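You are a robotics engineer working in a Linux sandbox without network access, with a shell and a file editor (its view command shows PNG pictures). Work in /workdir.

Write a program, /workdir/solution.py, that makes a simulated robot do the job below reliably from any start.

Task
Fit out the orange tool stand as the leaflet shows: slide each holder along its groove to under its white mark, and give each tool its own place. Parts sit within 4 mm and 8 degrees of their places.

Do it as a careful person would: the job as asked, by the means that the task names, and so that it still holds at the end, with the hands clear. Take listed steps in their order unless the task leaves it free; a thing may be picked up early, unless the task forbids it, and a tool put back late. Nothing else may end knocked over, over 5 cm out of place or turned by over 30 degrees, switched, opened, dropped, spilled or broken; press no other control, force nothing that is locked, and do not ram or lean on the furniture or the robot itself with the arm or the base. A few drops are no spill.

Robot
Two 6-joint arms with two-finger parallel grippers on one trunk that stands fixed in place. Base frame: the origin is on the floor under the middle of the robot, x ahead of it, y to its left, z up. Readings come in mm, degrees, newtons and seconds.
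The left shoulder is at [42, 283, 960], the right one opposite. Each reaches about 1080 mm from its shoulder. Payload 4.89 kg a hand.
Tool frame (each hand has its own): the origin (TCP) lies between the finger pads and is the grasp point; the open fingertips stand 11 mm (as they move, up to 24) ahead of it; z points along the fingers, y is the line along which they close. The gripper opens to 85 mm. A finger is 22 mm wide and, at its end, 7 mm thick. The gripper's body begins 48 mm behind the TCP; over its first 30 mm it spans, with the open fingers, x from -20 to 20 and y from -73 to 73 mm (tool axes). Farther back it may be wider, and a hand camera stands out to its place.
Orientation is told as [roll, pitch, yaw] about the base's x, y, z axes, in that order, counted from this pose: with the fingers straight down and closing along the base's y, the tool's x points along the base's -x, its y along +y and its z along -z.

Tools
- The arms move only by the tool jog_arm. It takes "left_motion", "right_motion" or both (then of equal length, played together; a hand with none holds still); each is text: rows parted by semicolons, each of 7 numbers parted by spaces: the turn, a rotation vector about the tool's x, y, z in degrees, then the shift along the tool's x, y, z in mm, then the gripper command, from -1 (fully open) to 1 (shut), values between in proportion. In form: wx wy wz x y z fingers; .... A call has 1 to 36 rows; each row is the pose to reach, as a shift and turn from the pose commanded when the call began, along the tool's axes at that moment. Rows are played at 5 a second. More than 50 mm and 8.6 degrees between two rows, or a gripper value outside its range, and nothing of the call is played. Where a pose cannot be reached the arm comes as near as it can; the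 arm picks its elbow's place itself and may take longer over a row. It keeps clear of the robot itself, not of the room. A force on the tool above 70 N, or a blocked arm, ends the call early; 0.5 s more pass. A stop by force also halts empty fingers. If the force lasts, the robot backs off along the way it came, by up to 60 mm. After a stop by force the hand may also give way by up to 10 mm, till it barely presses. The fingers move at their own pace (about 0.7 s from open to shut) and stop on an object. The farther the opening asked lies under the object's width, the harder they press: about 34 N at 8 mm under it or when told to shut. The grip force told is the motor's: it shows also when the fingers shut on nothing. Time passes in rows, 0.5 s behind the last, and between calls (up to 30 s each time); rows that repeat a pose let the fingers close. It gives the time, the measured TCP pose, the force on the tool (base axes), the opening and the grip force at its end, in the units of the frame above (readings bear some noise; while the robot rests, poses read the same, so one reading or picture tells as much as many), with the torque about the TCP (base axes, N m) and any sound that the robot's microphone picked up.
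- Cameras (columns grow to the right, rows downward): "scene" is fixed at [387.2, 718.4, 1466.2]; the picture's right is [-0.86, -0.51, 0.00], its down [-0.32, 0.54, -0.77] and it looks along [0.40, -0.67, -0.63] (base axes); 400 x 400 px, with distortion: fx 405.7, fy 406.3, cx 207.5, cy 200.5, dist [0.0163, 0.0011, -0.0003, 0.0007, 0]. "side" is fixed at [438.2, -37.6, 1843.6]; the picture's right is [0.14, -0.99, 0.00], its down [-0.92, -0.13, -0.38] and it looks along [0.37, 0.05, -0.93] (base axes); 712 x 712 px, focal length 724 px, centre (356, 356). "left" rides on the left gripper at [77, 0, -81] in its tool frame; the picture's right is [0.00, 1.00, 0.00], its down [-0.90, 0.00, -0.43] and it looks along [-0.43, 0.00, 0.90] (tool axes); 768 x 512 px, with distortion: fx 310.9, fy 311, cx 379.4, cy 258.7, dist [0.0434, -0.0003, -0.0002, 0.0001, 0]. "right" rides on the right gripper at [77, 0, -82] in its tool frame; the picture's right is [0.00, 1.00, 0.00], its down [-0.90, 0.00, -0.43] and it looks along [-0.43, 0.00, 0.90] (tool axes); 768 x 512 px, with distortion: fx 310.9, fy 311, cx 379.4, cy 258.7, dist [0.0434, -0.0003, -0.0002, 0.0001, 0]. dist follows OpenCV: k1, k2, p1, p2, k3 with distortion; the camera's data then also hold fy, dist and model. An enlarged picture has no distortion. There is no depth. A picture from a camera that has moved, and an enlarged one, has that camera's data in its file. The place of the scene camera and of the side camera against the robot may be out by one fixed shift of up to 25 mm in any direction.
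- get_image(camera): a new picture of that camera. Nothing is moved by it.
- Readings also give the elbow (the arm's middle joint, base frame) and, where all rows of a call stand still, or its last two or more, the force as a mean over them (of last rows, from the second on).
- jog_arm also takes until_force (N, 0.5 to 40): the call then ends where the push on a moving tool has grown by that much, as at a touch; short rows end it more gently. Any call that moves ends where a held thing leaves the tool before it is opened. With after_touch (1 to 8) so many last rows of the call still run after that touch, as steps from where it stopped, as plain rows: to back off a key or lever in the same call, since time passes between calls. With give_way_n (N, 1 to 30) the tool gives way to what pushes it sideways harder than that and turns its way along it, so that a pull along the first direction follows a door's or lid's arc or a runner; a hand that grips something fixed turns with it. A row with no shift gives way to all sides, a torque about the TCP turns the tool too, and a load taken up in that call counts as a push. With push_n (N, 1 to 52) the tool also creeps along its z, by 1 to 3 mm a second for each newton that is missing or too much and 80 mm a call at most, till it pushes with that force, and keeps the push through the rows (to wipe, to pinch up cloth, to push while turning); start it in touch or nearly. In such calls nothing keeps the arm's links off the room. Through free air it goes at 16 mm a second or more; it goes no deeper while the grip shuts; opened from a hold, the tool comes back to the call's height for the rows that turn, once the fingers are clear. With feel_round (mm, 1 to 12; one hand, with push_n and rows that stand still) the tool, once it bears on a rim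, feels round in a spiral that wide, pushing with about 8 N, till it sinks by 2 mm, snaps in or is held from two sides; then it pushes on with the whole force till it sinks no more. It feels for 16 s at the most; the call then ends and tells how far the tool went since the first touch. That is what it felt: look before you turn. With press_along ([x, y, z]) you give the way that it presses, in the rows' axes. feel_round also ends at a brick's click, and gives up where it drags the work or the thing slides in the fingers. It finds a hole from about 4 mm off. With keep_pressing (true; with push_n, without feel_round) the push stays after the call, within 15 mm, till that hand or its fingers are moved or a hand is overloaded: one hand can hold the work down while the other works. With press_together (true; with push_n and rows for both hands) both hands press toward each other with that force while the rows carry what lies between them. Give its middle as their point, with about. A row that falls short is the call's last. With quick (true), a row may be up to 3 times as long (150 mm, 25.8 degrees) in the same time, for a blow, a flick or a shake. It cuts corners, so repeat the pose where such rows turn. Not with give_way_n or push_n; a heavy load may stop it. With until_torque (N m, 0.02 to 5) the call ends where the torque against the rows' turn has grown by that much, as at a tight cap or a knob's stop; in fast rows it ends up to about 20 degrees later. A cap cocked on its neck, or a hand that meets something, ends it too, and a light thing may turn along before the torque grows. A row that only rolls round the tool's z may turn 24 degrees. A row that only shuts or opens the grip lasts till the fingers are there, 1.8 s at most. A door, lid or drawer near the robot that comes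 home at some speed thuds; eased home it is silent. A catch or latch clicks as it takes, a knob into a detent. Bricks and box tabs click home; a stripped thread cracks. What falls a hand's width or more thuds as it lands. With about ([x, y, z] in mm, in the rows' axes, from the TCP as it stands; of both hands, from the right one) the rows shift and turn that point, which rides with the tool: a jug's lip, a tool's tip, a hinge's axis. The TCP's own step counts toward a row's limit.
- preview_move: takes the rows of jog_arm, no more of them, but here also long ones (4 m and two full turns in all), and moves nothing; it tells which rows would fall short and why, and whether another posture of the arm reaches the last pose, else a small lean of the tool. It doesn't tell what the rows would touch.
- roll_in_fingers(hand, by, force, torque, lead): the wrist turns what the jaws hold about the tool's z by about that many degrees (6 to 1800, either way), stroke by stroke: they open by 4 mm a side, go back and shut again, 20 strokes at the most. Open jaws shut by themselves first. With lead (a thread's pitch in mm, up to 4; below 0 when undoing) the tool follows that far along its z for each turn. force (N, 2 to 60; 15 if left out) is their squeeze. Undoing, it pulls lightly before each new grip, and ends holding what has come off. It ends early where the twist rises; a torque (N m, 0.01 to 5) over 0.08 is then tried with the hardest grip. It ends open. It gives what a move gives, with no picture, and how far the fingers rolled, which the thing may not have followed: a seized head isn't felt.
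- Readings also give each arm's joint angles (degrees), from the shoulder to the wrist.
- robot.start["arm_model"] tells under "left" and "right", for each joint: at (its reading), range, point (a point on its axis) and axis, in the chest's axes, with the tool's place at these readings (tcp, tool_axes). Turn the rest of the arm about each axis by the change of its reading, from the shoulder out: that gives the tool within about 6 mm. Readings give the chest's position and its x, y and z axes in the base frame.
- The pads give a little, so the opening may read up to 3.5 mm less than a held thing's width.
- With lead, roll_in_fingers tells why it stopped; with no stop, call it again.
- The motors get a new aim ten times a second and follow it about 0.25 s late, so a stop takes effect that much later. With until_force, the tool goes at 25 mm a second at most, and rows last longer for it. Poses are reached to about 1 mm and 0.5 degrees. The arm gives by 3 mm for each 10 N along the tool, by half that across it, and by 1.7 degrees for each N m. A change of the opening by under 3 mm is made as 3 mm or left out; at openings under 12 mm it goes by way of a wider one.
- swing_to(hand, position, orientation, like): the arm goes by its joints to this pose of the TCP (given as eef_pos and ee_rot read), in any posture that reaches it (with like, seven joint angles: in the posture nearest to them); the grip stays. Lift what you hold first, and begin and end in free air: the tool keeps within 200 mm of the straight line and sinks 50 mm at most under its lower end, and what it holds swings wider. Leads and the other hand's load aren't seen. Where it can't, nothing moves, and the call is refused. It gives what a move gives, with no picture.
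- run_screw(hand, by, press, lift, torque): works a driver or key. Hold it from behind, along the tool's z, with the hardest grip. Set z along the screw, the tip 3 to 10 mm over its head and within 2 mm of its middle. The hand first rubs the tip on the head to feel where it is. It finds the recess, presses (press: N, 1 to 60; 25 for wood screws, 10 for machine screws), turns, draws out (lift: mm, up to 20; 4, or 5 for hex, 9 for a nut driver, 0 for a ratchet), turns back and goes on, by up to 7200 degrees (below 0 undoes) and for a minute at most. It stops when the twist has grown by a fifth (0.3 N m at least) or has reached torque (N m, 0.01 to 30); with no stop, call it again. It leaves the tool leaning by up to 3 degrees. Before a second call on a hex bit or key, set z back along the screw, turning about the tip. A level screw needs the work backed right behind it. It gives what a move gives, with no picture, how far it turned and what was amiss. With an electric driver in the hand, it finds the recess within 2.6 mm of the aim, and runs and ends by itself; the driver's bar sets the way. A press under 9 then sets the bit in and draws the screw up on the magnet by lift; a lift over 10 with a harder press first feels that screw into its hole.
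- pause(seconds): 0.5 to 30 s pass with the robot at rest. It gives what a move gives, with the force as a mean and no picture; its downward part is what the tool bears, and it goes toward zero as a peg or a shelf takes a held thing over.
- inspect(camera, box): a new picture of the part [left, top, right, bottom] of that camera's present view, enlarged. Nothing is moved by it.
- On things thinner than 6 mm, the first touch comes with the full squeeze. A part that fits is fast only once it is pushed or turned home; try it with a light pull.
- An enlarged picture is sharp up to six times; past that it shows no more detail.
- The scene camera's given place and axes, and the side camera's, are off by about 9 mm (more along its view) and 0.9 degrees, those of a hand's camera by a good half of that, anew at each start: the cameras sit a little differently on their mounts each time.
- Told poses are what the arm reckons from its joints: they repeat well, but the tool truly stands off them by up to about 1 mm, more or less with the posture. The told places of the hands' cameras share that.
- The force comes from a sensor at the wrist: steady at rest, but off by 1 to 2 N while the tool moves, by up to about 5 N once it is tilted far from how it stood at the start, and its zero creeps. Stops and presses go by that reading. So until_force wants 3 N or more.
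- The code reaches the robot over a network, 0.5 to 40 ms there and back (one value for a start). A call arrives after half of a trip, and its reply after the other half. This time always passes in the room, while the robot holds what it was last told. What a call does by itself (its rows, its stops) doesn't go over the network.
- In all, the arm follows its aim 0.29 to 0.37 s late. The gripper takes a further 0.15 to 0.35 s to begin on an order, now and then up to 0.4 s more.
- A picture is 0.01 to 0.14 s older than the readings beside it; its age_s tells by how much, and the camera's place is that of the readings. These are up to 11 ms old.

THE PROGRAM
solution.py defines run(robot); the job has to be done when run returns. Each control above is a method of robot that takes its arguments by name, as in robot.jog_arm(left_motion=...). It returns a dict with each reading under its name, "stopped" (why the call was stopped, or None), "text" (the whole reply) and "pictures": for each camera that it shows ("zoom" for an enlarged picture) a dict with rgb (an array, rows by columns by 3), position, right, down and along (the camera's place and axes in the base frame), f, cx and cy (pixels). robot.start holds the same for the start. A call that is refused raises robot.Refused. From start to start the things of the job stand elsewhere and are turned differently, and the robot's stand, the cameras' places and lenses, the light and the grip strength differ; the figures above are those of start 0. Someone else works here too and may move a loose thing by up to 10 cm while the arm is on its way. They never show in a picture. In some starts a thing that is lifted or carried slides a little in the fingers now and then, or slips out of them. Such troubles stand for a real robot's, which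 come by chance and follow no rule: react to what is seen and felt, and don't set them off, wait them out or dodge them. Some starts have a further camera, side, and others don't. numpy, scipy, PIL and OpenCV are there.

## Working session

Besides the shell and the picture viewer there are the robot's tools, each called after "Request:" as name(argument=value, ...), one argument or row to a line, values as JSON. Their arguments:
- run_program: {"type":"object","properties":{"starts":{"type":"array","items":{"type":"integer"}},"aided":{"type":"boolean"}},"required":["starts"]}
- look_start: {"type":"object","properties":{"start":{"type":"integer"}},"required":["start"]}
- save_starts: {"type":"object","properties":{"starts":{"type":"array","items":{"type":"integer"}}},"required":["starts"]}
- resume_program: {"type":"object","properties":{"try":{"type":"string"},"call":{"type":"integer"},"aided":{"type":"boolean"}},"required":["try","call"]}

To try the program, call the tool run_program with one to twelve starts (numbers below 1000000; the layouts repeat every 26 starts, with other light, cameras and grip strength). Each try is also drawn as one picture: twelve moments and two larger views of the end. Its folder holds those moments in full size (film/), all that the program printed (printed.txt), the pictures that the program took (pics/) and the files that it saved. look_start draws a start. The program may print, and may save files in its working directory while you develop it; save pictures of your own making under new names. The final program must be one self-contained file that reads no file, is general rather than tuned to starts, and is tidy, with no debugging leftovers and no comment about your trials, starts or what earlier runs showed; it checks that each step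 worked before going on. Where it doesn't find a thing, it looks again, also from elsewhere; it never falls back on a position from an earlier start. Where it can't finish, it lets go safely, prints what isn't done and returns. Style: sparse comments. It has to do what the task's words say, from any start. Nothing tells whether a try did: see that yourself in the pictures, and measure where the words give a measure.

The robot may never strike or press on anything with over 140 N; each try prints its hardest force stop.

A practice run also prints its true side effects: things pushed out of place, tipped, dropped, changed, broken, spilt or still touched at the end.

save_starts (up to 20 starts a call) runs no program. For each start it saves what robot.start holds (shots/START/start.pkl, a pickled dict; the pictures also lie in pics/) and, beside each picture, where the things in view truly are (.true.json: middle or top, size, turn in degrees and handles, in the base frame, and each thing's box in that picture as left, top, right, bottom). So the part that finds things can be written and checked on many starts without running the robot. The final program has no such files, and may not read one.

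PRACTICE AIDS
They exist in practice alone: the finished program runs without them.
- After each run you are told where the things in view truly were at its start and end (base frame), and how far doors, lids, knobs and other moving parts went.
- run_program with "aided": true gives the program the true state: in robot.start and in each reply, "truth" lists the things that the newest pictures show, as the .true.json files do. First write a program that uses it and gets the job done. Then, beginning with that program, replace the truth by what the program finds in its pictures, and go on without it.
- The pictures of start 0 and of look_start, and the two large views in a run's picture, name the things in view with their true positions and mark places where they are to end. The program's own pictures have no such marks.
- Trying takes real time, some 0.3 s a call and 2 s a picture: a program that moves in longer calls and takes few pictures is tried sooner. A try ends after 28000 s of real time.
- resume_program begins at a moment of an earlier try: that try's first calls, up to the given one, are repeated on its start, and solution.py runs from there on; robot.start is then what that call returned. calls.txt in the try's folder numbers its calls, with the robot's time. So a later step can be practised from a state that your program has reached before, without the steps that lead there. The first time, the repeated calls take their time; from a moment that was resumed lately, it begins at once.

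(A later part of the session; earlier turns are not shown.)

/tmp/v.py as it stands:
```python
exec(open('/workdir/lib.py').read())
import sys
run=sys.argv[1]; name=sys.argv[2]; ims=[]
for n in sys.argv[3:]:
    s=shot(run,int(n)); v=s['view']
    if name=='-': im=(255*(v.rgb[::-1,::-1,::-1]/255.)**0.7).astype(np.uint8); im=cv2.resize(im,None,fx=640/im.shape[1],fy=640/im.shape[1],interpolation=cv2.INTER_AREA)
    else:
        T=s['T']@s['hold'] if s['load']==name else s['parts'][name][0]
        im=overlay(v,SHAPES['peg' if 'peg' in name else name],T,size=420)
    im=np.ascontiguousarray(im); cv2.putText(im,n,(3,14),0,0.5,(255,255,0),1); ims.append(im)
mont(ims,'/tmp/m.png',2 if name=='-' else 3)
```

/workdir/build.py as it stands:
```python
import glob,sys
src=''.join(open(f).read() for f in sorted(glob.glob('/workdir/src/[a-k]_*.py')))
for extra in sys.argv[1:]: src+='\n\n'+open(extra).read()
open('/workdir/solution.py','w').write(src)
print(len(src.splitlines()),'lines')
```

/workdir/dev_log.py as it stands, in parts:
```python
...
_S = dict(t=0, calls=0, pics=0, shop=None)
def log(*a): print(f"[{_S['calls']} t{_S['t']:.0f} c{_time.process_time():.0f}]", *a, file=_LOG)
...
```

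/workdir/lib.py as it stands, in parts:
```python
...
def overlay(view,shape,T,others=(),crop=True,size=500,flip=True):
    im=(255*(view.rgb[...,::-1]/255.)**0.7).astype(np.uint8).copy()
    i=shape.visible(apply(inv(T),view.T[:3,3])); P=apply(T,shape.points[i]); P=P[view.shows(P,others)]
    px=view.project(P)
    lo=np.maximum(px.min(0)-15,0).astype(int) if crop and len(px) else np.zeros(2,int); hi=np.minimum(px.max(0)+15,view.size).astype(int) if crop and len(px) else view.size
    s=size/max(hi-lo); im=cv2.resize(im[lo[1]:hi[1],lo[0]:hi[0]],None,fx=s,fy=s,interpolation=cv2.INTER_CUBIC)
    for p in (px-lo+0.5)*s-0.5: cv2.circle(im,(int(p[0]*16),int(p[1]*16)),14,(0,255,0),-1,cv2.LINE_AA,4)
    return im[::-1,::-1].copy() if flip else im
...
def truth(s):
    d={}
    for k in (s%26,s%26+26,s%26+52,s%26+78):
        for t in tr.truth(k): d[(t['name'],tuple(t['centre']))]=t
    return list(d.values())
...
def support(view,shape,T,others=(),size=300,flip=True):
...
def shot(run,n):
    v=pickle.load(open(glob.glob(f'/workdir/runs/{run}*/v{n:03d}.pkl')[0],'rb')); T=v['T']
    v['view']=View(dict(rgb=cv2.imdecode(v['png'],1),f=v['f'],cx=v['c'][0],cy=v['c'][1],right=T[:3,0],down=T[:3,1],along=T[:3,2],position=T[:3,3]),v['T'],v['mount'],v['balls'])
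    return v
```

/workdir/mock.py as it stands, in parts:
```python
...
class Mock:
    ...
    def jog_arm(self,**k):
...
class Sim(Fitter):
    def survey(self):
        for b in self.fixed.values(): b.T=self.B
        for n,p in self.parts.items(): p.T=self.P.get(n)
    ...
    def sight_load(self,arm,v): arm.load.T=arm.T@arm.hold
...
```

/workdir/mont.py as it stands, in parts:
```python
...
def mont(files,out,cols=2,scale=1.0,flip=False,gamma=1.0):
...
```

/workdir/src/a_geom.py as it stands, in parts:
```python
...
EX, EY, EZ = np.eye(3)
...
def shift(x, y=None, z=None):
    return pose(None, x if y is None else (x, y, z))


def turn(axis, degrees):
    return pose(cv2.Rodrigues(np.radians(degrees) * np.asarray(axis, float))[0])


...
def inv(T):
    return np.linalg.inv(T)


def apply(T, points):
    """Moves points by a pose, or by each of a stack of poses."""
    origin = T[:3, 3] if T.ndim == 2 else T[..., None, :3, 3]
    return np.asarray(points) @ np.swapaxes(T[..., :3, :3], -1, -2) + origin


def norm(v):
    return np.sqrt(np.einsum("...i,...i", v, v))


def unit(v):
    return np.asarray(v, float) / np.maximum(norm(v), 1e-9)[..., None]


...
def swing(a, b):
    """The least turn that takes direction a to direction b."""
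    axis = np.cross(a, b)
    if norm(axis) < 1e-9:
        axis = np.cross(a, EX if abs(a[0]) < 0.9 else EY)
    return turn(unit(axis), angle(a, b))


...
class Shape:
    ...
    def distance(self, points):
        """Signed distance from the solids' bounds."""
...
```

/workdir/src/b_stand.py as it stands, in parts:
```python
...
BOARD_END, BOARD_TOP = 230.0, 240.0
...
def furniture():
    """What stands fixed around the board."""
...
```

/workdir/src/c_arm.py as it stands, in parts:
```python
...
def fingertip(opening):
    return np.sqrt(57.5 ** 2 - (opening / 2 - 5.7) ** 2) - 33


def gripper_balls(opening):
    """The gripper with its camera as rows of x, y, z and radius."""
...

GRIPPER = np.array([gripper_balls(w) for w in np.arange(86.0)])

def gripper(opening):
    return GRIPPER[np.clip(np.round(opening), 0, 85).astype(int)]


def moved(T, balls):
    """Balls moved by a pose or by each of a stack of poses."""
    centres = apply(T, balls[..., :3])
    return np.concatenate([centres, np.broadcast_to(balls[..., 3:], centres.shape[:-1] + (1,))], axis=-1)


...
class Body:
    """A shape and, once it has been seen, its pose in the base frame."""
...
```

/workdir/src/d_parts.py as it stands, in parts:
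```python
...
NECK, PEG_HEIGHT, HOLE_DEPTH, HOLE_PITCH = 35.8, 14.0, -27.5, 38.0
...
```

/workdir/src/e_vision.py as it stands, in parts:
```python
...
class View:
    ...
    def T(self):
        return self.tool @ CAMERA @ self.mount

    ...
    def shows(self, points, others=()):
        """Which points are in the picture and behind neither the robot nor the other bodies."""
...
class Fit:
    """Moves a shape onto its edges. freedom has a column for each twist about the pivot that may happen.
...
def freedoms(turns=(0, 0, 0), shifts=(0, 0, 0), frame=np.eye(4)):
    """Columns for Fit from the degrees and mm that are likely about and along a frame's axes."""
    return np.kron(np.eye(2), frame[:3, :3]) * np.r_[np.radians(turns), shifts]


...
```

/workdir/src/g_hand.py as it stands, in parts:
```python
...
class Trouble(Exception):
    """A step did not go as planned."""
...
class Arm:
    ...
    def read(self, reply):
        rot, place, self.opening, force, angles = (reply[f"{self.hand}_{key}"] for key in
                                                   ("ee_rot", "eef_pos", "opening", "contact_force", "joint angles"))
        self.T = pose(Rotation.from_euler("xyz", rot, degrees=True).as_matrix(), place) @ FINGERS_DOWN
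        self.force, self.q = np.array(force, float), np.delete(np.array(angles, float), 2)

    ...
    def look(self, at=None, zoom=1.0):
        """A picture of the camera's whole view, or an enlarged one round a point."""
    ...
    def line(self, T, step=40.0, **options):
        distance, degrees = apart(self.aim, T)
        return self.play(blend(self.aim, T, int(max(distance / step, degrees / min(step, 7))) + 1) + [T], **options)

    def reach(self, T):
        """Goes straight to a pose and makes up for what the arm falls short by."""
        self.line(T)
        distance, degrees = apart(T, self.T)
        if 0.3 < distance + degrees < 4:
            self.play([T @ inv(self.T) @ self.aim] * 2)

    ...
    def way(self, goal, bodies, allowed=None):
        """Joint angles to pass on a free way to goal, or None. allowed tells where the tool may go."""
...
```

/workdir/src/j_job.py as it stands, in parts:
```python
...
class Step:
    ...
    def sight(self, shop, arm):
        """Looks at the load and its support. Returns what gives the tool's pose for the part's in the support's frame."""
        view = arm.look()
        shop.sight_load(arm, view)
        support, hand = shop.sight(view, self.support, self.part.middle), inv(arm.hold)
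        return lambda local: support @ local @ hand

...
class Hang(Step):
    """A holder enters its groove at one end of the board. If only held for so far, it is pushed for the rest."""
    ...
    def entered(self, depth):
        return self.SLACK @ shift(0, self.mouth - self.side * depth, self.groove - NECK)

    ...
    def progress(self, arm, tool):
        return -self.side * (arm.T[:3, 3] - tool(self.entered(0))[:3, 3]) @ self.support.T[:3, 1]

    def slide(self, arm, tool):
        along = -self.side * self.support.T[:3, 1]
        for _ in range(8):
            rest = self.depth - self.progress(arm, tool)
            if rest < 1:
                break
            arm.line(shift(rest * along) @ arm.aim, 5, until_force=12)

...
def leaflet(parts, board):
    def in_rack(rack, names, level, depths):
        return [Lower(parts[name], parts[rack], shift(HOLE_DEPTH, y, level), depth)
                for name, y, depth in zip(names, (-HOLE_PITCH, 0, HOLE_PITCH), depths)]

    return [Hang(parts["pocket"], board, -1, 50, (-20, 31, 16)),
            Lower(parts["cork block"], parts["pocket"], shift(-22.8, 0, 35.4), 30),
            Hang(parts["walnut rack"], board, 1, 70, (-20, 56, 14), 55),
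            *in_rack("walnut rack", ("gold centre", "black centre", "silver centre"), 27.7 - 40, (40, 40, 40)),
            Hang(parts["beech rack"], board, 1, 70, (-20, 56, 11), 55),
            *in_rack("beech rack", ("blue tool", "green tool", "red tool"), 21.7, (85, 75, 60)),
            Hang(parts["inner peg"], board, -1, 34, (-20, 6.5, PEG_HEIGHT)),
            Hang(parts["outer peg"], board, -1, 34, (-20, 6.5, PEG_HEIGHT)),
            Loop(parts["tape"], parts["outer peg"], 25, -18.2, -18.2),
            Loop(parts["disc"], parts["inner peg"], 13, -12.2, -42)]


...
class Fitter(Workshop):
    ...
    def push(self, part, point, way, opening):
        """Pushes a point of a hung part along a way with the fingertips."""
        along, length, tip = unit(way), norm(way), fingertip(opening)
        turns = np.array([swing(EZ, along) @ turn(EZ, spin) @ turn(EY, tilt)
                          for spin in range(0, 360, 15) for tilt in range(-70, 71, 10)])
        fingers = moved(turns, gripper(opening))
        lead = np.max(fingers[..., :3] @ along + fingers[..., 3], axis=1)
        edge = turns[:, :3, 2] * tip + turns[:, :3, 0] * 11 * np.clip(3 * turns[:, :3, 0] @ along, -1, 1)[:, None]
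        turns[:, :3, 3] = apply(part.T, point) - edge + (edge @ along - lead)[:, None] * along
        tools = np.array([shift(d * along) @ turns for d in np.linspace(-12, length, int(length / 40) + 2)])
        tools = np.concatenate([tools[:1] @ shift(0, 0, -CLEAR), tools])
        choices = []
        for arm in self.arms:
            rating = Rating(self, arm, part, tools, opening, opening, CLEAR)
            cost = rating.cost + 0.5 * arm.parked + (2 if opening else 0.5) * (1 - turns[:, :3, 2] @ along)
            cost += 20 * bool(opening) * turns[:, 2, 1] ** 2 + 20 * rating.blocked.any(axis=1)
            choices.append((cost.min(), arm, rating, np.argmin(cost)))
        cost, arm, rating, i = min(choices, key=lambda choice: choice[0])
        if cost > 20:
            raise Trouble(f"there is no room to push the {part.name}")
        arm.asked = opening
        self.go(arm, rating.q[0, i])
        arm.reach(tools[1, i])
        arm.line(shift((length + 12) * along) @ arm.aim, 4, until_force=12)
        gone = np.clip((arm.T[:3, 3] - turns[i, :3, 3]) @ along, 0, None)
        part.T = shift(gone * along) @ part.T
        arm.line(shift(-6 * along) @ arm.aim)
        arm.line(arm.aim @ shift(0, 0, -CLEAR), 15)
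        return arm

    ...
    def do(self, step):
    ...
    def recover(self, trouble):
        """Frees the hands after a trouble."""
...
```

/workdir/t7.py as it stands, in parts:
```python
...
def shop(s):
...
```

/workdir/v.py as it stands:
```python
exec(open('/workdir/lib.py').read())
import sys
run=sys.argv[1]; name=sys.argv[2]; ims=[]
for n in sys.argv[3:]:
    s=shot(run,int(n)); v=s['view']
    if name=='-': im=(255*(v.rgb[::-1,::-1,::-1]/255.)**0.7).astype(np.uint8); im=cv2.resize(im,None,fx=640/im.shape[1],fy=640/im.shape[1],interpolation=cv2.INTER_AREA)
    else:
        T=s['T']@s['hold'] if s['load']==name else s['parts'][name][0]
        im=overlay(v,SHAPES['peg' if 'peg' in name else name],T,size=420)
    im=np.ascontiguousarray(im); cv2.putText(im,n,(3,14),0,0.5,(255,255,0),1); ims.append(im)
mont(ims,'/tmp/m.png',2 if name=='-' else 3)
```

```bash
cd /workdir; cat > t12.py <<'E'
exec(open('/workdir/lib.py').read())
F=furniture()
for n in range(26,130):
    try: s=shot('013',n)
    except IndexError: break
    v=s['view']; B=s['board']; T0=B@shift(-0.65,-125,48.7-NECK-0.8)@turn(EY,-1.3)
    if not v.shows(apply(T0,[(-44,0,20)]),[Body('b',F['board'],B)])[0] or norm(v.T[:3,3]-T0[:3,3])>380: continue
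    r=[Fit([v],SHAPES['pocket'],shift(0,y,0)@T0,freedoms((.2,.5,.2),(1,3,1)),[]) for y in (0,-6,-12)]
    f=max(r,key=lambda f:f.agreement); print(n,s['hand'][0],s['load'],f'{f.agreement:.2f} y {(inv(B)@f.T)[1,3]:.1f}', end=' | ')
E
python3 t12.py; grep -n "look" runs/013_start0/log.txt | tail -22 | awk '{printf "%s %s|",$1,$5}'
```

```text
26 r None 0.36 y -123.6 | 27 r None 0.43 y -123.4 | 28 r None 0.44 y -123.5 | 29 r None 0.39 y -123.5 | 30 r None 0.39 y -123.6 | 37 l gold centre 0.47 y -124.7 | 38 l None 0.41 y -131.5 | 39 l None 0.47 y -132.5 | 40 l None 0.57 y -134.0 | 41 l None 0.28 y -129.5 | 47 l black centre 0.43 y -133.2 | 48 l black centre 0.43 y -132.4 | 49 l black centre 0.43 y -132.6 | 50 l black centre 0.44 y -132.9 | 51 l black centre 0.42 y -132.6 | 52 l black centre 0.44 y -132.2 | 53 l black centre 0.43 y -132.4 | 67 r black centre 0.54 y -131.5 | 68 r None 0.42 y -132.4 | 70 r silver centre 0.44 y -133.9 | 71 r silver centre 0.45 y -132.7 | 72 r silver centre 0.46 y -133.0 | 73 r silver centre 0.42 y -133.8 | 74 r silver centre 0.42 y -133.6 | 75 r silver centre 0.46 y -132.1 | 76 r silver centre 0.43 y -133.2 | 77 r silver centre 0.24 y -131.2 | 78 r None 0.36 y -131.5 | 79 r silver centre 0.45 y -133.3 | 80 r silver centre 0.43 y -133.5 | 81 r None 0.42 y -132.7 | 82 r None 0.40 y -132.6 | 83 r None 0.40 y -132.8 | 84 r None 0.37 y -132.8 | 109 l None 0.43 y -131.8 | 113 r inner peg 0.46 y -136.1 | 114 r inner peg 0.44 y -135.5 | 115 r inner peg 0.45 y -135.7 | 116 r inner peg 0.44 y -136.3 | 119 r inner peg 0.46 y -135.9 | 120 r inner peg 0.48 y -135.4 | 121 r None 0.41 y -136.9 | 122 r None 0.78 y -137.2 | 123 r outer peg 0.47 y -135.7 | 124 r outer peg 0.45 y -135.1 | 125 r outer peg 0.43 y -135.6 | 126 r None 0.44 y -135.4 | 825:[976 129|831:[984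 130|836:[986 131|843:[988 132|844:[990 133|846:[992 134|848:[994 135|849:[997 136|853:[999 137|860:[1001 138|861:[1003 139|863:[1005 140|865:[1007 141|866:[1009 142|870:[1011 143|877:[1014 144|884:[1016 145|885:[1018 146|887:[1020 147|889:[1022 148|890:[1025 149|894:[1027 150|
```

```bash
cd /workdir; python3 v.py 013 disc 131 137 138 143 144 8
```

```text
Traceback (most recent call last):
ValueError: not enough values to unpack (expected 2, got 0)

During handling of the above exception, another exception occurred:

Traceback (most recent call last):
  File "/workdir/v.py", line 9, in <module>
    im=overlay(v,SHAPES['peg' if 'peg' in name else name],T,size=420)
  File "<string>", line 10, in overlay
  File "/workdir/src/a_geom.py", line 54, in inv
    return np.linalg.inv(T)
           ~~~~~~~~~~~~~^^^
numpy.linalg.LinAlgError: 0-dimensional array given. Array must be at least two-dimensional
```

View /tmp/m.png

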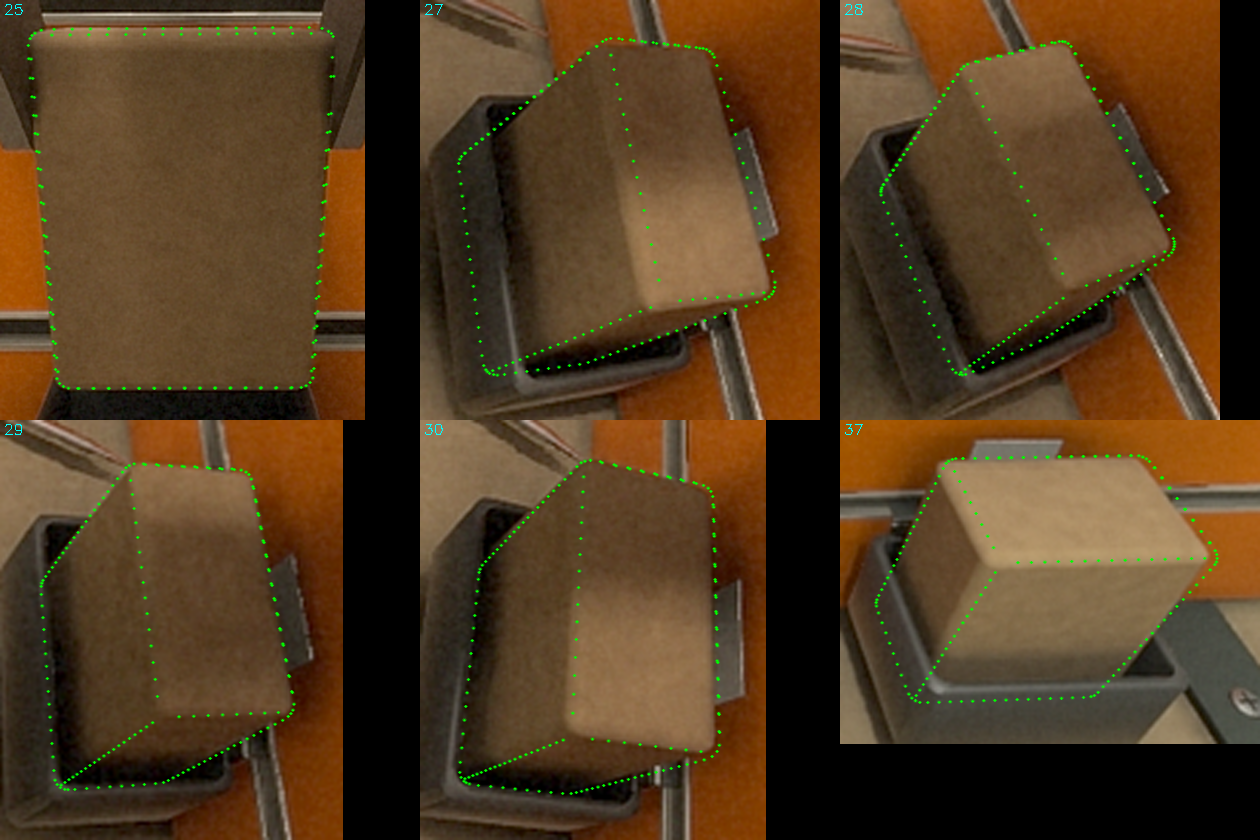

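```bash
cd /workdir; cat > t12.py <<'E'
exec(open('/workdir/lib.py').read())
ims=[]
T=shift(783,-365,795)@turn(EY,-90)
for n in (131,133,137,143,144,150):
    s=shot('013',n); ims.append(overlay(s['view'],SHAPES['disc'],T,size=330))
mont(ims,'/tmp/m.png',3)
print([t for t in truth(0) if 'disc' in t['name']])
E
python3 t12.py
```

```text
[{'name': 'small sanding disc', 'centre': [783.0, -365.0, 795.0], 'size': [100.0, 95.0, 12.0], 'yaw': -90.0, 'tilt': 90, 'foot_top_z': [747.0, 842.0], 'box': [-23, 334, 27, 368]}]
```

View /tmp/m.png

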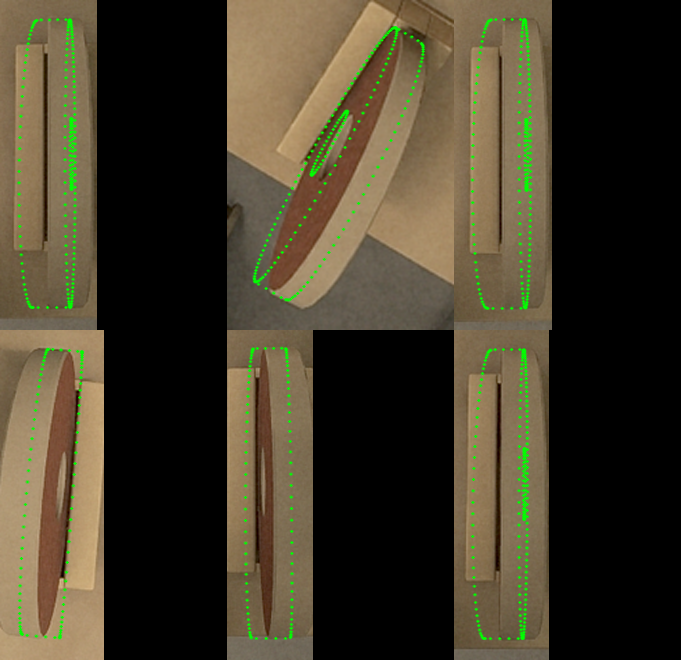

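```bash
cd /workdir; python3 - <<'E'
import re
def sub(f,a,b,cnt=1):
    s=open(f).read(); assert s.count(a)>=1,(f,a); open(f,'w').write(s.replace(a,b) if cnt==0 else s.replace(a,b,cnt))
J='src/j_job.py'
sub(J,'''        along, length, tip = unit(way), norm(way), fingertip(opening)
        turns = np.array([swing(EZ, along) @ turn(EZ, spin) @ turn(EY, tilt)
                          for spin in range(0, 360, 15) for tilt in range(-70, 71, 10)])
        fingers = moved(turns, gripper(opening))
        lead = np.max(fingers[..., :3] @ along + fingers[..., 3], axis=1)
        edge = turns[:, :3, 2] * tip + turns[:, :3, 0] * 11 * np.clip(3 * turns[:, :3, 0] @ along, -1, 1)[:, None]
        turns[:, :3, 3] = apply(part.T, point) - edge + (edge @ along - lead)[:, None] * along
''','''        along, length = unit(way), norm(way)
        turns = np.array([swing(EZ, along) @ turn(EZ, spin) @ turn(EY, tilt)
                          for spin in range(0, 360, 15) for tilt in range(-70, 71, 10)])
        edge = 11 * np.clip(3 * turns[:, :3, 0] @ along, -1, 1)[:, None] * EX + fingertip(opening) * EZ
        turns[:, :3, 3] = apply(part.T, point) - 25 * along - np.einsum("nij,nj->ni", turns[:, :3, :3], edge)
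        for _ in range(8):
            balls = moved(inv(part.T) @ turns, gripper(opening))
            gap = part.shape.distance(balls[..., :3]) - balls[..., 3]
            turns[:, :3, 3] += gap.min(axis=1)[:, None] * along
        turns = turns[(gap[:, :PAD_BALLS].min(axis=1) < 0.2) & (gap[:, PAD_BALLS:].min(axis=1) > 3)]
''')
sub(J,'shift(-22.8, 0, 35.4), 30','shift(-22.8, 0, 37.6), 28')
sub('src/c_arm.py','GRIPPER = np.array([gripper_balls(w) for w in np.arange(86.0)])','GRIPPER, PAD_BALLS = np.array([gripper_balls(w) for w in np.arange(86.0)]), 68')
E
cat > dev_ins.py <<'E'
def _probe(arm, step, tool, direction, reach=3.5):
    start = arm.aim; before = arm.T; f0 = arm.force.copy()
    arm.line(shift(reach * direction) @ start, 0.25, until_force=3)
    r = (arm.T[:3, 3].copy(), arm.force - f0)
    arm.line(before); arm.reach(before)
    return r
def _deliver(self, shop, arm):
    tool = self.sight(shop, arm)
    arm.line(tool(self.entered(-10)), 8, until_force=6)
    tool = self.sight(shop, arm)
    first = _S['pics']
    lead = apply(arm.T @ arm.hold, (0, 0, 28))
    arm.look(lead, 2.0)
    arm.look(apply(self.support.T, (0, self.side * BOARD_END, self.groove)), 4.0)
    along = -self.side * self.support.T[:3, 1]
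    rng = np.random.default_rng(_S['calls'])
    rec = dict(name=self.part.name, pic=first, trials=[], entered0=self.entered(0), side=self.side)
    centre = np.zeros(3)
    for trial in range(3):
        a = rng.uniform(0, 6.3)
        offset = centre + (trial > 0) * 2.5 * np.array([np.cos(a), 0, np.sin(a)])
        target = tool(shift(offset) @ self.entered(-3))
        arm.reach(target)
        arm.line(shift(10 * along) @ arm.aim, 0.8, until_force=4)
        p = self.progress(arm, tool); t0 = _S['t']
        log('  TRY', trial, offset, 'progress', round(p, 1))
        if p < 3:
            g = 1 - arm.asked / 42.5
            rep = arm.robot.jog_arm(**{arm.hand + '_motion': f'0 0 0 0 0 0 {g:.4f}'}, push_n=[4, 3, 6][trial], feel_round=4, press_along=[float(v) for v in along @ arm.aim[:3, :3]])
            arm.read(rep); arm.aim = arm.T
            p = self.progress(arm, tool)
            log('  FEEL', round(p, 1), 'dt', round(_S['t'] - t0, 1), 'F', arm.force, 'at', arm.T[:3, 3] - tool(self.entered(p))[:3, 3], rep['stopped'], '|', ' '.join(l for l in rep['text'].split('\n') if 'left_' not in l and 'right_' not in l and 'chest' not in l)[:330])
        if p > 3:
            arm.line(shift((8 - p) * along) @ arm.aim, 5, until_force=12)
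            if 'centre' not in rec:
                out = [_probe(arm, self, tool, d) for d in (EX, -EX, EZ, -EZ)]
                ref = tool(self.entered(self.progress(arm, tool)))[:3, 3]
                ends = [out[0][0][0] - ref[0], out[1][0][0] - ref[0], out[2][0][2] - ref[2], out[3][0][2] - ref[2]]
                centre = np.array([(ends[0] + ends[1]) / 2, 0, (ends[2] + ends[3]) / 2])
                rec.update(centre=ref + centre, ends=ends, T=arm.T, depth=self.progress(arm, tool))
                log('  WINDOW', self.part.name, np.array(ends), 'centre', centre, 'F', np.array([out[0][1][0], out[1][1][0], out[2][1][2], out[3][1][2]]))
            if trial == 2:
                break
        arm.line(shift((-6 - self.progress(arm, tool)) * along) @ arm.aim, 3)
        hold = arm.hold
        shop.sight_load(arm, arm.look()); arm.hold = hold
    _pickle.dump(rec, open(f'ins_{first}.pkl', 'wb'))
    if self.progress(arm, tool) < 3:
        arm.reach(tool(shift(centre) @ self.entered(-3)))
        arm.line(shift(10 * along) @ arm.aim, 0.8, until_force=4)
        if self.progress(arm, tool) < 3:
            arm.line(tool(self.way[0]))
            raise Trouble('no entry')
    self.slide(arm, tool)
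Hang.deliver = _deliver
_leaflet = leaflet
def leaflet(parts, board):
    _S['all'] = _leaflet(parts, board)
    return _S['all']
def _fit_out(self):
    self.survey()
    for step in self.steps:
        for _ in range(2 if isinstance(step, Hang) else 0):
            try:
                self.do(step); break
            except Trouble as trouble:
                self.recover(trouble)
Fitter.fit_out = _fit_out
E
python3 build.py dev_log.py dev_ins.py
```

```text
1953 lines
```

Request:
run_program(
  starts=[0,2,3,4,6,8],
)

```text
start 0: the program ran to its end; ended at 1047 s after 413 calls; force stops 0; side effects: ts hook on the floor; picture: runs/014_start0/film.png
truly, at the start (base frame, mm): beech tool rack middle [761.0, 350.0, 766.0], turned -112.0 degrees; walnut centre rack middle [638.0, 399.0, 766.0], turned 64.0 degrees; slatwall peg middle [663.0, 14.0, 763.0], turned -104.0 degrees; slatwall peg middle [796.0, -136.0, 763.0], turned -85.0 degrees; black slatwall pocket middle [702.0, -225.0, 766.0], turned -130.0 degrees; red bradawl middle [812.0, -36.0, 751.0], turned -111.0 degrees; green scriber middle [733.0, 207.0, 751.0], turned -90.0 degrees; blue file middle [739.0, 140.0, 751.0], turned -95.0 degrees; silver cone centre middle [685.0, 251.0, 780.0], turned 176.0 degrees; black cup centre middle [904.0, 299.0, 779.0], turned 125.0 degrees; gold ring centre middle [770.0, 451.0, 777.0], turned 123.0 degrees; small sanding disc middle [783.0, -365.0, 795.0], turned -90.0 degrees; yellow tape roll middle [656.0, -357.0, 752.0], turned 137.0 degrees; small cork block middle [842.0, -244.0, 754.0], turned 3.0 degrees
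truly, at the end (base frame, mm): beech tool rack middle [761.0, 350.0, 766.0], turned -112.0 degrees; walnut centre rack middle [859.0, 31.0, 855.0], turned -90.0 degrees; slatwall peg middle [663.0, 14.0, 763.0], turned -104.0 degrees; slatwall peg middle [157.0, -1031.0, 13.0], turned 24.0 degrees; black slatwall pocket middle [859.0, -125.0, 777.0], turned -90.0 degrees; red bradawl middle [812.0, -36.0, 751.0], turned -111.0 degrees; green scriber middle [733.0, 207.0, 751.0], turned -90.0 degrees; blue file middle [739.0, 140.0, 751.0], turned -95.0 degrees; silver cone centre middle [685.0, 251.0, 780.0], turned 176.0 degrees; black cup centre middle [904.0, 299.0, 779.0], turned 125.0 degrees; gold ring centre middle [770.0, 451.0, 777.0], turned 123.0 degrees; small sanding disc middle [784.0, -365.0, 795.0], turned -90.0 degrees; yellow tape roll middle [656.0, -357.0, 752.0], turned 137.0 degrees; small cork block middle [664.0, -89.0, 754.0], turned 134.0 degrees; leaflet middle [1176.0, -21.0, 1003.0], turned -90.0 degrees

start 2: the program ran to its end; ended at 632 s after 261 calls; force stops 0; side effects: none; picture: runs/014_start2/film.png
truly, at the start (base frame, mm): beech tool rack middle [757.0, 454.0, 766.0], turned -82.0 degrees; walnut centre rack middle [661.0, 457.0, 766.0], turned -79.0 degrees; slatwall peg middle [804.0, -25.0, 763.0], turned -77.0 degrees; slatwall peg middle [739.0, 63.0, 763.0], turned -71.0 degrees; black slatwall pocket middle [903.0, -182.0, 766.0], turned 162.0 degrees; red bradawl middle [703.0, 129.0, 751.0], turned -90.0 degrees; green scriber middle [722.0, 276.0, 751.0], turned -78.0 degrees; blue file middle [727.0, 193.0, 751.0], turned -97.0 degrees; silver cone centre middle [645.0, 341.0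, 780.0], turned -92.0 degrees; black cup centre middle [836.0, 37.0, 779.0], turned 176.0 degrees; gold ring centre middle [912.0, 366.0, 777.0], turned 4.0 degrees; small sanding disc middle [783.0, -265.0, 795.0], turned -90.0 degrees; yellow tape roll middle [687.0, -226.0, 752.0], turned -31.0 degrees; small cork block middle [720.0, -105.0, 754.0], turned 14.0 degrees; walnut segment middle [660.0, 614.0, 751.0], turned -87.0 degrees
truly, at the end (base frame, mm): beech tool rack middle [859.0, 255.0, 933.0], turned -90.0 degrees; walnut centre rack middle [849.0, 329.0, 797.0], turned -89.0 degrees; slatwall peg middle [804.0, -25.0, 763.0], turned -77.0 degrees; slatwall peg middle [739.0, 63.0, 763.0], turned -71.0 degrees; black slatwall pocket middle [903.0, -182.0, 766.0], turned 162.0 degrees; red bradawl middle [703.0, 129.0, 751.0], turned -90.0 degrees; green scriber middle [722.0, 276.0, 751.0], turned -78.0 degrees; blue file middle [727.0, 193.0, 751.0], turned -97.0 degrees; silver cone centre middle [645.0, 341.0, 780.0], turned -92.0 degrees; black cup centre middle [836.0, 37.0, 779.0], turned 176.0 degrees; gold ring centre middle [912.0, 366.0, 777.0], turned 4.0 degrees; small sanding disc middle [783.0, -265.0, 795.0], turned -90.0 degrees; yellow tape roll middle [687.0, -226.0, 752.0], turned -31.0 degrees; small cork block middle [720.0, -105.0, 754.0], turned 14.0 degrees

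start 3: the program ran to its end; ended at 1216 s after 561 calls; force stops 0; side effects: none; picture: runs/014_start3/film.png
truly, at the start (base frame, mm): beech tool rack middle [813.0, 300.0, 766.0], turned 87.0 degrees; walnut centre rack middle [695.0, 327.0, 766.0], turned 76.0 degrees; slatwall peg middle [773.0, -46.0, 763.0], turned -94.0 degrees; slatwall peg middle [752.0, -164.0, 763.0], turned -74.0 degrees; black slatwall pocket middle [1024.0, -266.0, 766.0], turned 84.0 degrees; red bradawl middle [751.0, 37.0, 751.0], turned -84.0 degrees; green scriber middle [747.0, 189.0, 751.0], turned -74.0 degrees; blue file middle [801.0, 108.0, 751.0], turned -97.0 degrees; silver cone centre middle [907.0, 219.0, 780.0], turned -150.0 degrees; black cup centre middle [967.0, 370.0, 779.0], turned -164.0 degrees; gold ring centre middle [787.0, 437.0, 777.0], turned -73.0 degrees; small sanding disc middle [833.0, -365.0, 795.0], turned -90.0 degrees; yellow tape roll middle [710.0, -362.0, 752.0], turned 3.0 degrees; small cork block middle [826.0, -258.0, 754.0], turned 9.0 degrees
truly, at the end (base frame, mm): beech tool rack middle [909.0, 161.0, 933.0], turned -90.0 degrees; walnut centre rack middle [909.0, 34.0, 855.0], turned -90.0 degrees; slatwall peg middle [900.0, -76.0, 933.0], turned -90.0 degrees; slatwall peg middle [720.0, 298.0, 753.0], turned -106.0 degrees; black slatwall pocket middle [889.0, -132.0, 766.0], turned -83.0 degrees; red bradawl middle [751.0, 37.0, 751.0], turned -84.0 degrees; green scriber middle [747.0, 189.0, 751.0], turned -74.0 degrees; blue file middle [801.0, 108.0, 751.0], turned -97.0 degrees; silver cone centre middle [907.0, 219.0, 780.0], turned -150.0 degrees; black cup centre middle [967.0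, 370.0, 779.0], turned -164.0 degrees; gold ring centre middle [787.0, 437.0, 777.0], turned -73.0 degrees; small sanding disc middle [832.0, -365.0, 796.0], turned -90.0 degrees; yellow tape roll middle [710.0, -362.0, 752.0], turned 3.0 degrees; small cork block middle [826.0, -258.0, 754.0], turned 9.0 degrees; walnut segment middle [710.0, 514.0, 751.0], turned -87.0 degrees; walnut segment middle [768.0, 514.0, 751.0], turned -91.0 degrees

start 4: the program ran to its end; ended at 892 s after 438 calls; force stops 0; side effects: none; picture: runs/014_start4/film.png
truly, at the start (base frame, mm): beech tool rack middle [794.0, 439.0, 766.0], turned -78.0 degrees; walnut centre rack middle [710.0, 454.0, 766.0], turned -88.0 degrees; slatwall peg middle [839.0, 59.0, 763.0], turned -92.0 degrees; slatwall peg middle [714.0, 36.0, 763.0], turned -92.0 degrees; black slatwall pocket middle [1030.0, -186.0, 766.0], turned 85.0 degrees; red bradawl middle [758.0, 143.0, 751.0], turned -91.0 degrees; green scriber middle [817.0, 255.0, 751.0], turned -79.0 degrees; blue file middle [774.0, 194.0, 751.0], turned -90.0 degrees; silver cone centre middle [745.0, 321.0, 780.0], turned 21.0 degrees; black cup centre middle [823.0, 567.0, 779.0], turned -7.0 degrees; gold ring centre middle [1049.0, 399.0, 777.0], turned 167.0 degrees; small sanding disc middle [833.0, -265.0, 795.0], turned -90.0 degrees; yellow tape roll middle [723.0, -235.0, 752.0], turned -112.0 degrees; small cork block middle [863.0, -168.0, 754.0], turned -1.0 degrees
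truly, at the end (base frame, mm): beech tool rack middle [909.0, 255.0, 933.0], turned -90.0 degrees; walnut centre rack middle [909.0, 135.0, 855.0], turned -90.0 degrees; slatwall peg middle [900.0, 26.0, 933.0], turned -90.0 degrees; slatwall peg middle [975.0, -214.0, 753.0], turned 144.0 degrees; black slatwall pocket middle [909.0, -24.0, 777.0], turned -90.0 degrees; red bradawl middle [758.0, 143.0, 751.0], turned -91.0 degrees; green scriber middle [817.0, 255.0, 751.0], turned -79.0 degrees; blue file middle [774.0, 194.0, 751.0], turned -90.0 degrees; silver cone centre middle [745.0, 321.0, 780.0], turned 21.0 degrees; black cup centre middle [823.0, 567.0, 779.0], turned -7.0 degrees; gold ring centre middle [1049.0, 399.0, 777.0], turned 167.0 degrees; small sanding disc middle [834.0, -265.0, 796.0], turned -90.0 degrees; yellow tape roll middle [723.0, -235.0, 752.0], turned -112.0 degrees; small cork block middle [941.0, -296.0, 754.0], turned 150.0 degrees; leaflet middle [1237.0, 99.0, 1003.0], turned -90.0 degrees

start 6: the program ran to its end; ended at 941 s after 432 calls; force stops 0; side effects: ts hook on the floor; picture: runs/014_start6/film.png
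truly, at the start (base frame, mm): beech tool rack middle [739.0, 344.0, 766.0], turned -86.0 degrees; walnut centre rack middle [704.0, 225.0, 766.0], turned 169.0 degrees; slatwall peg middle [787.0, -61.0, 763.0], turned -88.0 degrees; slatwall peg middle [669.0, -30.0, 763.0], turned -105.0 degrees; black slatwall pocket middle [661.0, -200.0, 766.0], turned 145.0 degrees; red bradawl middle [687.0, 36.0, 751.0], turned -87.0 degrees; green scriber middle [763.0, 152.0, 751.0], turned -91.0 degrees; blue file middle [739.0, 89.0, 751.0], turned -91.0 degrees; silver cone centre middle [952.0, 209.0, 780.0], turned 169.0 degrees; black cup centre middle [946.0, 374.0, 779.0], turned 170.0 degrees; gold ring centre middle [793.0, 451.0, 777.0], turned 103.0 degrees; small sanding disc middle [783.0, -365.0, 795.0], turned -90.0 degrees; yellow tape roll middle [894.0, -310.0, 752.0], turned -83.0 degrees; small cork block middle [732.0, -305.0, 754.0], turned -19.0 degrees
truly, at the end (base frame, mm): beech tool rack middle [859.0, 159.0, 933.0], turned -90.0 degrees; walnut centre rack middle [697.0, -124.0, 766.0], turned -6.0 degrees; slatwall peg middle [496.0, -988.0, 13.0], turned -73.0 degrees; slatwall peg middle [922.0, -376.0, 753.0], turned -116.0 degrees; black slatwall pocket middle [859.0, -125.0, 777.0], turned -90.0 degrees; red bradawl middle [687.0, 36.0, 751.0], turned -87.0 degrees; green scriber middle [763.0, 152.0, 751.0], turned -91.0 degrees; blue file middle [739.0, 89.0, 751.0], turned -91.0 degrees; silver cone centre middle [952.0, 209.0, 780.0], turned 169.0 degrees; black cup centre middle [946.0, 374.0, 779.0], turned 170.0 degrees; gold ring centre middle [793.0, 451.0, 777.0], turned 103.0 degrees; small sanding disc middle [783.0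, -365.0, 796.0], turned -90.0 degrees; yellow tape roll middle [891.0, -350.0, 752.0], turned -87.0 degrees; small cork block middle [732.0, -305.0, 754.0], turned -19.0 degrees; leaflet middle [1178.0, -17.0, 1003.0], turned -89.0 degrees

start 8: the program ran to its end; ended at 921 s after 422 calls; force stops 0; side effects: none; picture: runs/014_start8/film.png
truly, at the start (base frame, mm): beech tool rack middle [743.0, 252.0, 766.0], turned -72.0 degrees; walnut centre rack middle [625.0, 243.0, 766.0], turned 111.0 degrees; slatwall peg middle [684.0, -83.0, 763.0], turned -66.0 degrees; slatwall peg middle [664.0, -194.0, 763.0], turned -72.0 degrees; black slatwall pocket middle [834.0, -110.0, 766.0], turned 157.0 degrees; red bradawl middle [754.0, -17.0, 751.0], turned -87.0 degrees; green scriber middle [714.0, 112.0, 751.0], turned -73.0 degrees; blue file middle [744.0, 43.0, 751.0], turned -89.0 degrees; silver cone centre middle [692.0, 401.0, 780.0], turned -136.0 degrees; black cup centre middle [1069.0, 143.0, 779.0], turned 73.0 degrees; gold ring centre middle [967.0, 378.0, 777.0], turned -86.0 degrees; small sanding disc middle [783.0, -415.0, 795.0], turned -90.0 degrees; yellow tape roll middle [930.0, -375.0, 752.0], turned 168.0 degrees; small cork block middle [805.0, -323.0, 754.0], turned -25.0 degrees
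truly, at the end (base frame, mm): beech tool rack middle [859.0, 110.0, 933.0], turned -90.0 degrees; walnut centre rack middle [859.0, -15.0, 855.0], turned -90.0 degrees; slatwall peg middle [960.0, -375.0, 763.0], turned -87.0 degrees; slatwall peg middle [887.0, -341.0, 753.0], turned 87.0 degrees; black slatwall pocket middle [859.0, -174.0, 777.0], turned -90.0 degrees; red bradawl middle [754.0, -17.0, 751.0], turned -87.0 degrees; green scriber middle [714.0, 112.0, 751.0], turned -73.0 degrees; blue file middle [744.0, 43.0, 751.0], turned -89.0 degrees; silver cone centre middle [692.0, 401.0, 780.0], turned -136.0 degrees; black cup centre middle [1069.0, 143.0, 779.0], turned 73.0 degrees; gold ring centre middle [967.0, 378.0, 777.0], turned -86.0 degrees; small sanding disc middle [786.0, -415.0, 796.0], turned -90.0 degrees; yellow tape roll middle [932.0, -377.0, 752.0], turned 170.0 degrees; small cork block middle [663.0, -438.0, 754.0], turned 17.0 degrees; leaflet middle [1187.0, -50.0, 1003.0], turned -90.0 degrees
```

```bash
cd /workdir; cat runs/014_start0/log.txt | grep "TRY\|FEEL\|WINDOW\|DO\|! do\|hold\|check" | cut -c1-420 | head -40
```

```text
[30 t59 c33] DO pocket
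[40 t104 c38]   hold [-0.37  2.42 -0.24 -0.67 -0.19 -1.23] 1 0.71 best 0.71/129
[43 t115 c40]   hold [ 0.18 -0.96  0.08 -0.15  0.09  1.01] 1 0.80 best 0.80/131
[59 t152 c43]   hold [-2.54 -3.03 -0.92  0.44 -1.06 -0.64] 1 0.81 best 0.81/121
[62 t160 c44]   hold [ 1.16  1.35  0.32  0.73  0.38 -1.13] 1 0.85 best 0.85/162
[78 t191 c45]   hold [-0.4   0.57 -0.1   0.06 -0.03 -0.69] 1 0.76 best 0.76/202
[80 t193 c45]   hold [-0.06  0.08 -0.05  0.03  0.01 -0.03] 1 0.76 best 0.76/203
[85 t197 c45]   TRY 0 [0. 0. 0.] progress 0.0
[86 t210 c45]   FEEL 61.8 dt 12.7 F [ 2.1 -1.4 -3.2] at [ 0.5  -0.   -0.07] None | t: 209.6 right joints allow a turn about the tool's z of: [160.0, -180.0]
[103 t236 c45]   WINDOW pocket [ 0.64  0.44 -0.03 -2.23] centre [ 0.54  0.   -1.13] F [-1.2  1.8  1.1  0.5]
[105 t238 c45]   hold [-0.08 -0.18  0.01 -0.14 -0.07  0.03] 1 0.74 best 0.74/202
[108 t242 c45]   TRY 1 [ 2.1   0.   -3.08] progress -1.0
[109 t253 c45]   FEEL 44.6 dt 10.9 F [ 0.9 -1.2 -3.5] at [ 0.48 -0.   -1.06] None | t: 252.8 right joints allow a turn about the tool's z of: [170.0, -180.0] the right tool went since the first touch: [-1.5, 45.6, 1.6]
[112 t257 c45]   hold [-0.05 -0.18  0.08 -0.26 -0.02  0.19] 1 0.74 best 0.74/203
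[115 t262 c45]   TRY 2 [1.03 0.   1.32] progress -0.7
[116 t272 c45]   FEEL 73.4 dt 10.3 F [ 0.7 -0.9 -2.8] at [ 0.11  0.   -0.68] None | t: 271.9 right joints allow a turn about the tool's z of: [160.0, -180.0] the right tool went since the first touch: [-0.8, 74.1, -1.8]
[122 t286 c46]  check pocket [ 0.58  0.63 -1.43] [1.66 0.98] 0.69/165
[122 t286 c46] DO walnut rack
[135 t316 c48]   hold [ 0.11 -0.18  0.35 -0.63  0.04 -0.39] 1 0.79 best 0.79/140
[137 t318 c48]   hold [-0.11  0.05  0.16  0.26  0.04 -0.32] 1 0.73 best 0.73/139
[142 t323 c48]   TRY 0 [0. 0. 0.] progress 0.2
[143 t348 c48]   FEEL 72.6 dt 24.7 F [-1.6 10.5 -1.6] at [-3.06  0.    2.  ] None | t: 347.5 left joints allow a turn about the tool's z of: [70.0, -270.0] the left tool went since the first touch: [-2.5, -1.8, 2.2]
[159 t369 c48]   WINDOW walnut rack [-2.06 -2.16  3.2   2.9 ] centre [-2.11  0.    3.05] F [-0.8  0.9 -0.9  3.9]
[161 t375 c48]   hold [ 1.14  0.2  -1.21 -0.6   0.33 -0.18] 1 0.75 best 0.75/135
[164 t380 c48]   TRY 1 [-4.31  0.    1.86] progress 0.3
[165 t392 c48]   FEEL 45.7 dt 12.5 F [-0.1  0.4 -1.7] at [-1.8   0.    0.21] None | t: 392.4 left joints allow a turn about the tool's z of: [70.0, -270.0] the left tool went since the first touch: [2.3, -45.4, -1.3]
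[168 t397 c49]   hold [ 1.01 -0.46 -0.86 -0.34  0.22 -0.2 ] 1 0.73 best 0.73/140
[171 t401 c49]   TRY 2 [-0.55  0.    5.  ] progress 0.5
[172 t419 c49]   FEEL 2.4 dt 17.3 F [ 5.2  4.9 -2.3] at [-5.07  0.    7.11] None | t: 418.7 left joints allow a turn about the tool's z of: [70.0, -270.0] the left tool went since the first touch: [-4.5, -1.8, 2.5]
[174 t420 c49]   hold [ 0.06 -1.18 -1.1  -0.03 -0.03  0.19] 1 0.79 best 0.79/142
[177 t424 c49]   ! do no entry
[178 t424 c49]   hold [ 0.13 -1.15 -1.06 -0.02  0.03  0.19] 1 0.77 best 0.77/138
[180 t430 c50]   hold [ 0.08  0.14 -0.08 -0.03 -0.02  0.01] 1 0.74 best 0.74/138
[184 t440 c50] DO walnut rack
[195 t457 c51]   hold [ 0.1   0.34  0.26 -0.14  0.07 -0.72] 1 0.77 best 0.77/139
[197 t460 c51]   hold [-0.17  0.04  0.11  0.22 -0.07 -0.17] 1 0.71 best 0.71/143
[202 t464 c51]   TRY 0 [0. 0. 0.] progress 0.1
[203 t474 c51]   FEEL 52.2 dt 9.5 F [-1.5  1.2 -0.9] at [ 0.83 -0.   -0.27] None | t: 473.9 left joints allow a turn about the tool's z of: [70.0, -270.0] the left tool went since the first touch: [1.0, -52.1, -0.3]
[219 t501 c51]   WINDOW walnut rack [ 1.46 -0.44  2.73 -0.27] centre [0.51 0.   1.23] F [-1.6 -0.1 -2.2 -0.4]
[221 t503 c51]   hold [ 0.22 -0.12 -0.14 -0.22  0.09  0.25] 1 0.75 best 0.75/139
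```

```bash
cd /workdir; grep -h "WINDOW" runs/014_*/log.txt | cut -d']' -f2- | sort | cut -c9-; for s in 0 2 3 4 6 8; do echo == $s; grep "! do" runs/014_start$s/log.txt | cut -c1-100; done
```

```text
W beech rack [ 0.59 -1.61  3.99 -1.41] centre [-0.51  0.    1.29] F [ 0.3  2.2 -0.4  1.7]
W beech rack [ 1.09 -1.01  3.45 -0.95] centre [0.04 0.   1.25] F [-0.7  2.2 -2.3  0.2]
W beech rack [ 1.54 -0.26  1.74 -2.16] centre [ 0.64  0.   -0.21] F [-0.5 -0.1 -2.   0.8]
W beech rack [-0.01 -1.41  2.83 -0.57] centre [-0.71  0.    1.13] F [-2.1  1.5 -1.2  1.8]
W beech rack [-0.14 -1.94  3.53  0.43] centre [-1.04  0.    1.98] F [-1.   2.1 -2.8  0.7]
W inner peg [-0.76 -1.56  0.18 -2.22] centre [-1.16  0.   -1.02] F [-0.9  1.3 -0.6  3.2]
W inner peg [-1.11 -2.11  2.1  -0.7 ] centre [-1.61  0.    0.7 ] F [-1.   0.3 -0.4  1.2]
W inner peg [-1.63 -4.93  4.62  0.02] centre [-3.28  0.    2.32] F [-0.3  0.2 -2.4  0.9]
W inner peg [-1.67 -2.47  5.03  2.03] centre [-2.07  0.    3.53] F [-1.2  0.2 -1.6  0.6]
W inner peg [-2.06 -3.16  3.63  0.13] centre [-2.61  0.    1.88] F [-2.5 -0.2 -2.2  0.2]
W outer peg [-0.65 -1.55  2.53  0.23] centre [-1.1   0.    1.38] F [-1.5 -2.3 -3.   1.5]
W outer peg [-1.49 -2.29  2.39 -0.31] centre [-1.89  0.    1.04] F [-1.3  0.1 -1.1  0.8]
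W outer peg [-1.68 -4.18  3.48 -1.12] centre [-2.93  0.    1.18] F [-1.   0.1 -2.3 -1.2]
W outer peg [-2.05 -3.95  2.73 -1.37] centre [-3.    0.    0.68] F [-0.4 -0.4 -1.3  1.2]
W pocket [ 0.49 -0.11  0.97  0.37] centre [0.19 0.   0.67] F [-4.   0.3 -0.5  0.2]
W pocket [ 0.64  0.44 -0.03 -2.23] centre [ 0.54  0.   -1.13] F [-1.2  1.8  1.1  0.5]
W pocket [ 1.49  0.69 -0.53 -0.53] centre [ 1.09  0.   -0.53] F [-2.1 -0.9 -2.3  0.2]
W pocket [ 1.64  0.44  1.92 -1.18] centre [1.04 0.   0.37] F [-2.1 -2.6 -1.   1.9]
W pocket [ 2.18  0.98  1.72 -1.58] centre [1.58 0.   0.07] F [-1.   0.4 -1.   2.1]
W walnut rack [ 0.29 -1.51  2.12 -1.38] centre [-0.61  0.    0.37] F [-1.3  0.3 -1.2  1.1]
W walnut rack [ 0.41 -1.29  5.32  1.12] centre [-0.44  0.    3.22] F [-1.5  0.3 -2.   1.3]
W walnut rack [ 0.55 -0.95  2.17 -1.23] centre [-0.2   0.    0.47] F [-0.3  1.7 -1.7  2.1]
W walnut rack [ 1.1  -0.5  -0.73 -4.43] centre [ 0.3   0.   -2.58] F [-1.7  1.3 -1.4  1.4]
W walnut rack [ 1.46 -0.44  2.73 -0.27] centre [0.51 0.   1.23] F [-1.6 -0.1 -2.2 -0.4]
W walnut rack [ 1.55 -0.45  2.94 -4.16] centre [ 0.55  0.   -0.61] F [-0.8  1.5 -2.8 -0.5]
W walnut rack [-2.06 -2.16  3.2   2.9 ] centre [-2.11  0.    3.05] F [-0.8  0.9 -0.9  3.9]
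== 0
[177 t424 c49]   ! do no entry
[269 t611 c53]   ! do the walnut rack is 5 mm and 1 degrees off its place
[275 t626 c57]   ! do the fingers missed the beech rack
[282 t642 c59]   ! do the fingers missed the beech rack
[329 t730 c60]   ! do the inner peg left the fingers
[356 t827 c109]   ! do the inner peg is not to be found
[385 t942 c150]   ! do the inner peg is not to be found
[413 t1047 c199]   ! do the inner peg is not to be found
== 2
[30 t88 c36]   ! do the pocket has moved
[32 t96 c38]   ! do the pocket has moved
[99 t231 c41]   ! do the walnut rack is not on the stand
[111 t266 c53]   ! do the walnut rack is gone
[139 t363 c104]   ! do the walnut rack is not to be found
[233 t570 c116]   ! do the beech rack is 4 mm and 0 degrees off its place
[240 t587 c117]   ! do the fingers missed the inner peg
[247 t602 c118]   ! do the fingers missed the inner peg
[254 t616 c118]   ! do the fingers missed the outer peg
[261 t632 c119]   ! do the fingers missed the outer peg
== 3
[130 t306 c39]   ! do the pocket is 12 mm and 5 degrees off its place
[161 t355 c41]   ! do the pocket is not on the stand
[305 t696 c51]   ! do the inner peg has moved
[360 t801 c52]   ! do the inner peg is 4 mm and 1 degrees off its place
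[434 t935 c54]   ! do the outer peg is not on the stand
[561 t1216 c104]   ! do the fingers missed the outer peg
== 4
[32 t94 c34]   ! do the pocket is gone
[274 t582 c51]   ! do the beech rack is 4 mm and 0 degrees off its place
[304 t629 c53]   ! do the beech rack is 4 mm and 0 degrees off its place
[431 t877 c57]   ! do the outer peg is not on the stand
[438 t892 c58]   ! do the outer peg has moved
== 6
[46 t129 c42]   ! do the tape left the fingers
[130 t302 c49]   ! do the fingers missed the walnut rack
[183 t401 c51]   ! do no entry
[330 t690 c58]   ! do the inner peg is not on the stand
[356 t785 c101]   ! do the inner peg is not to be found
[379 t844 c108]   ! do the outer peg left the fingers
[432 t941 c110]   ! do the outer peg left the fingers
== 8
[297 t638 c50]   ! do the inner peg left the fingers
[325 t735 c91]   ! do the inner peg is not to be found
```

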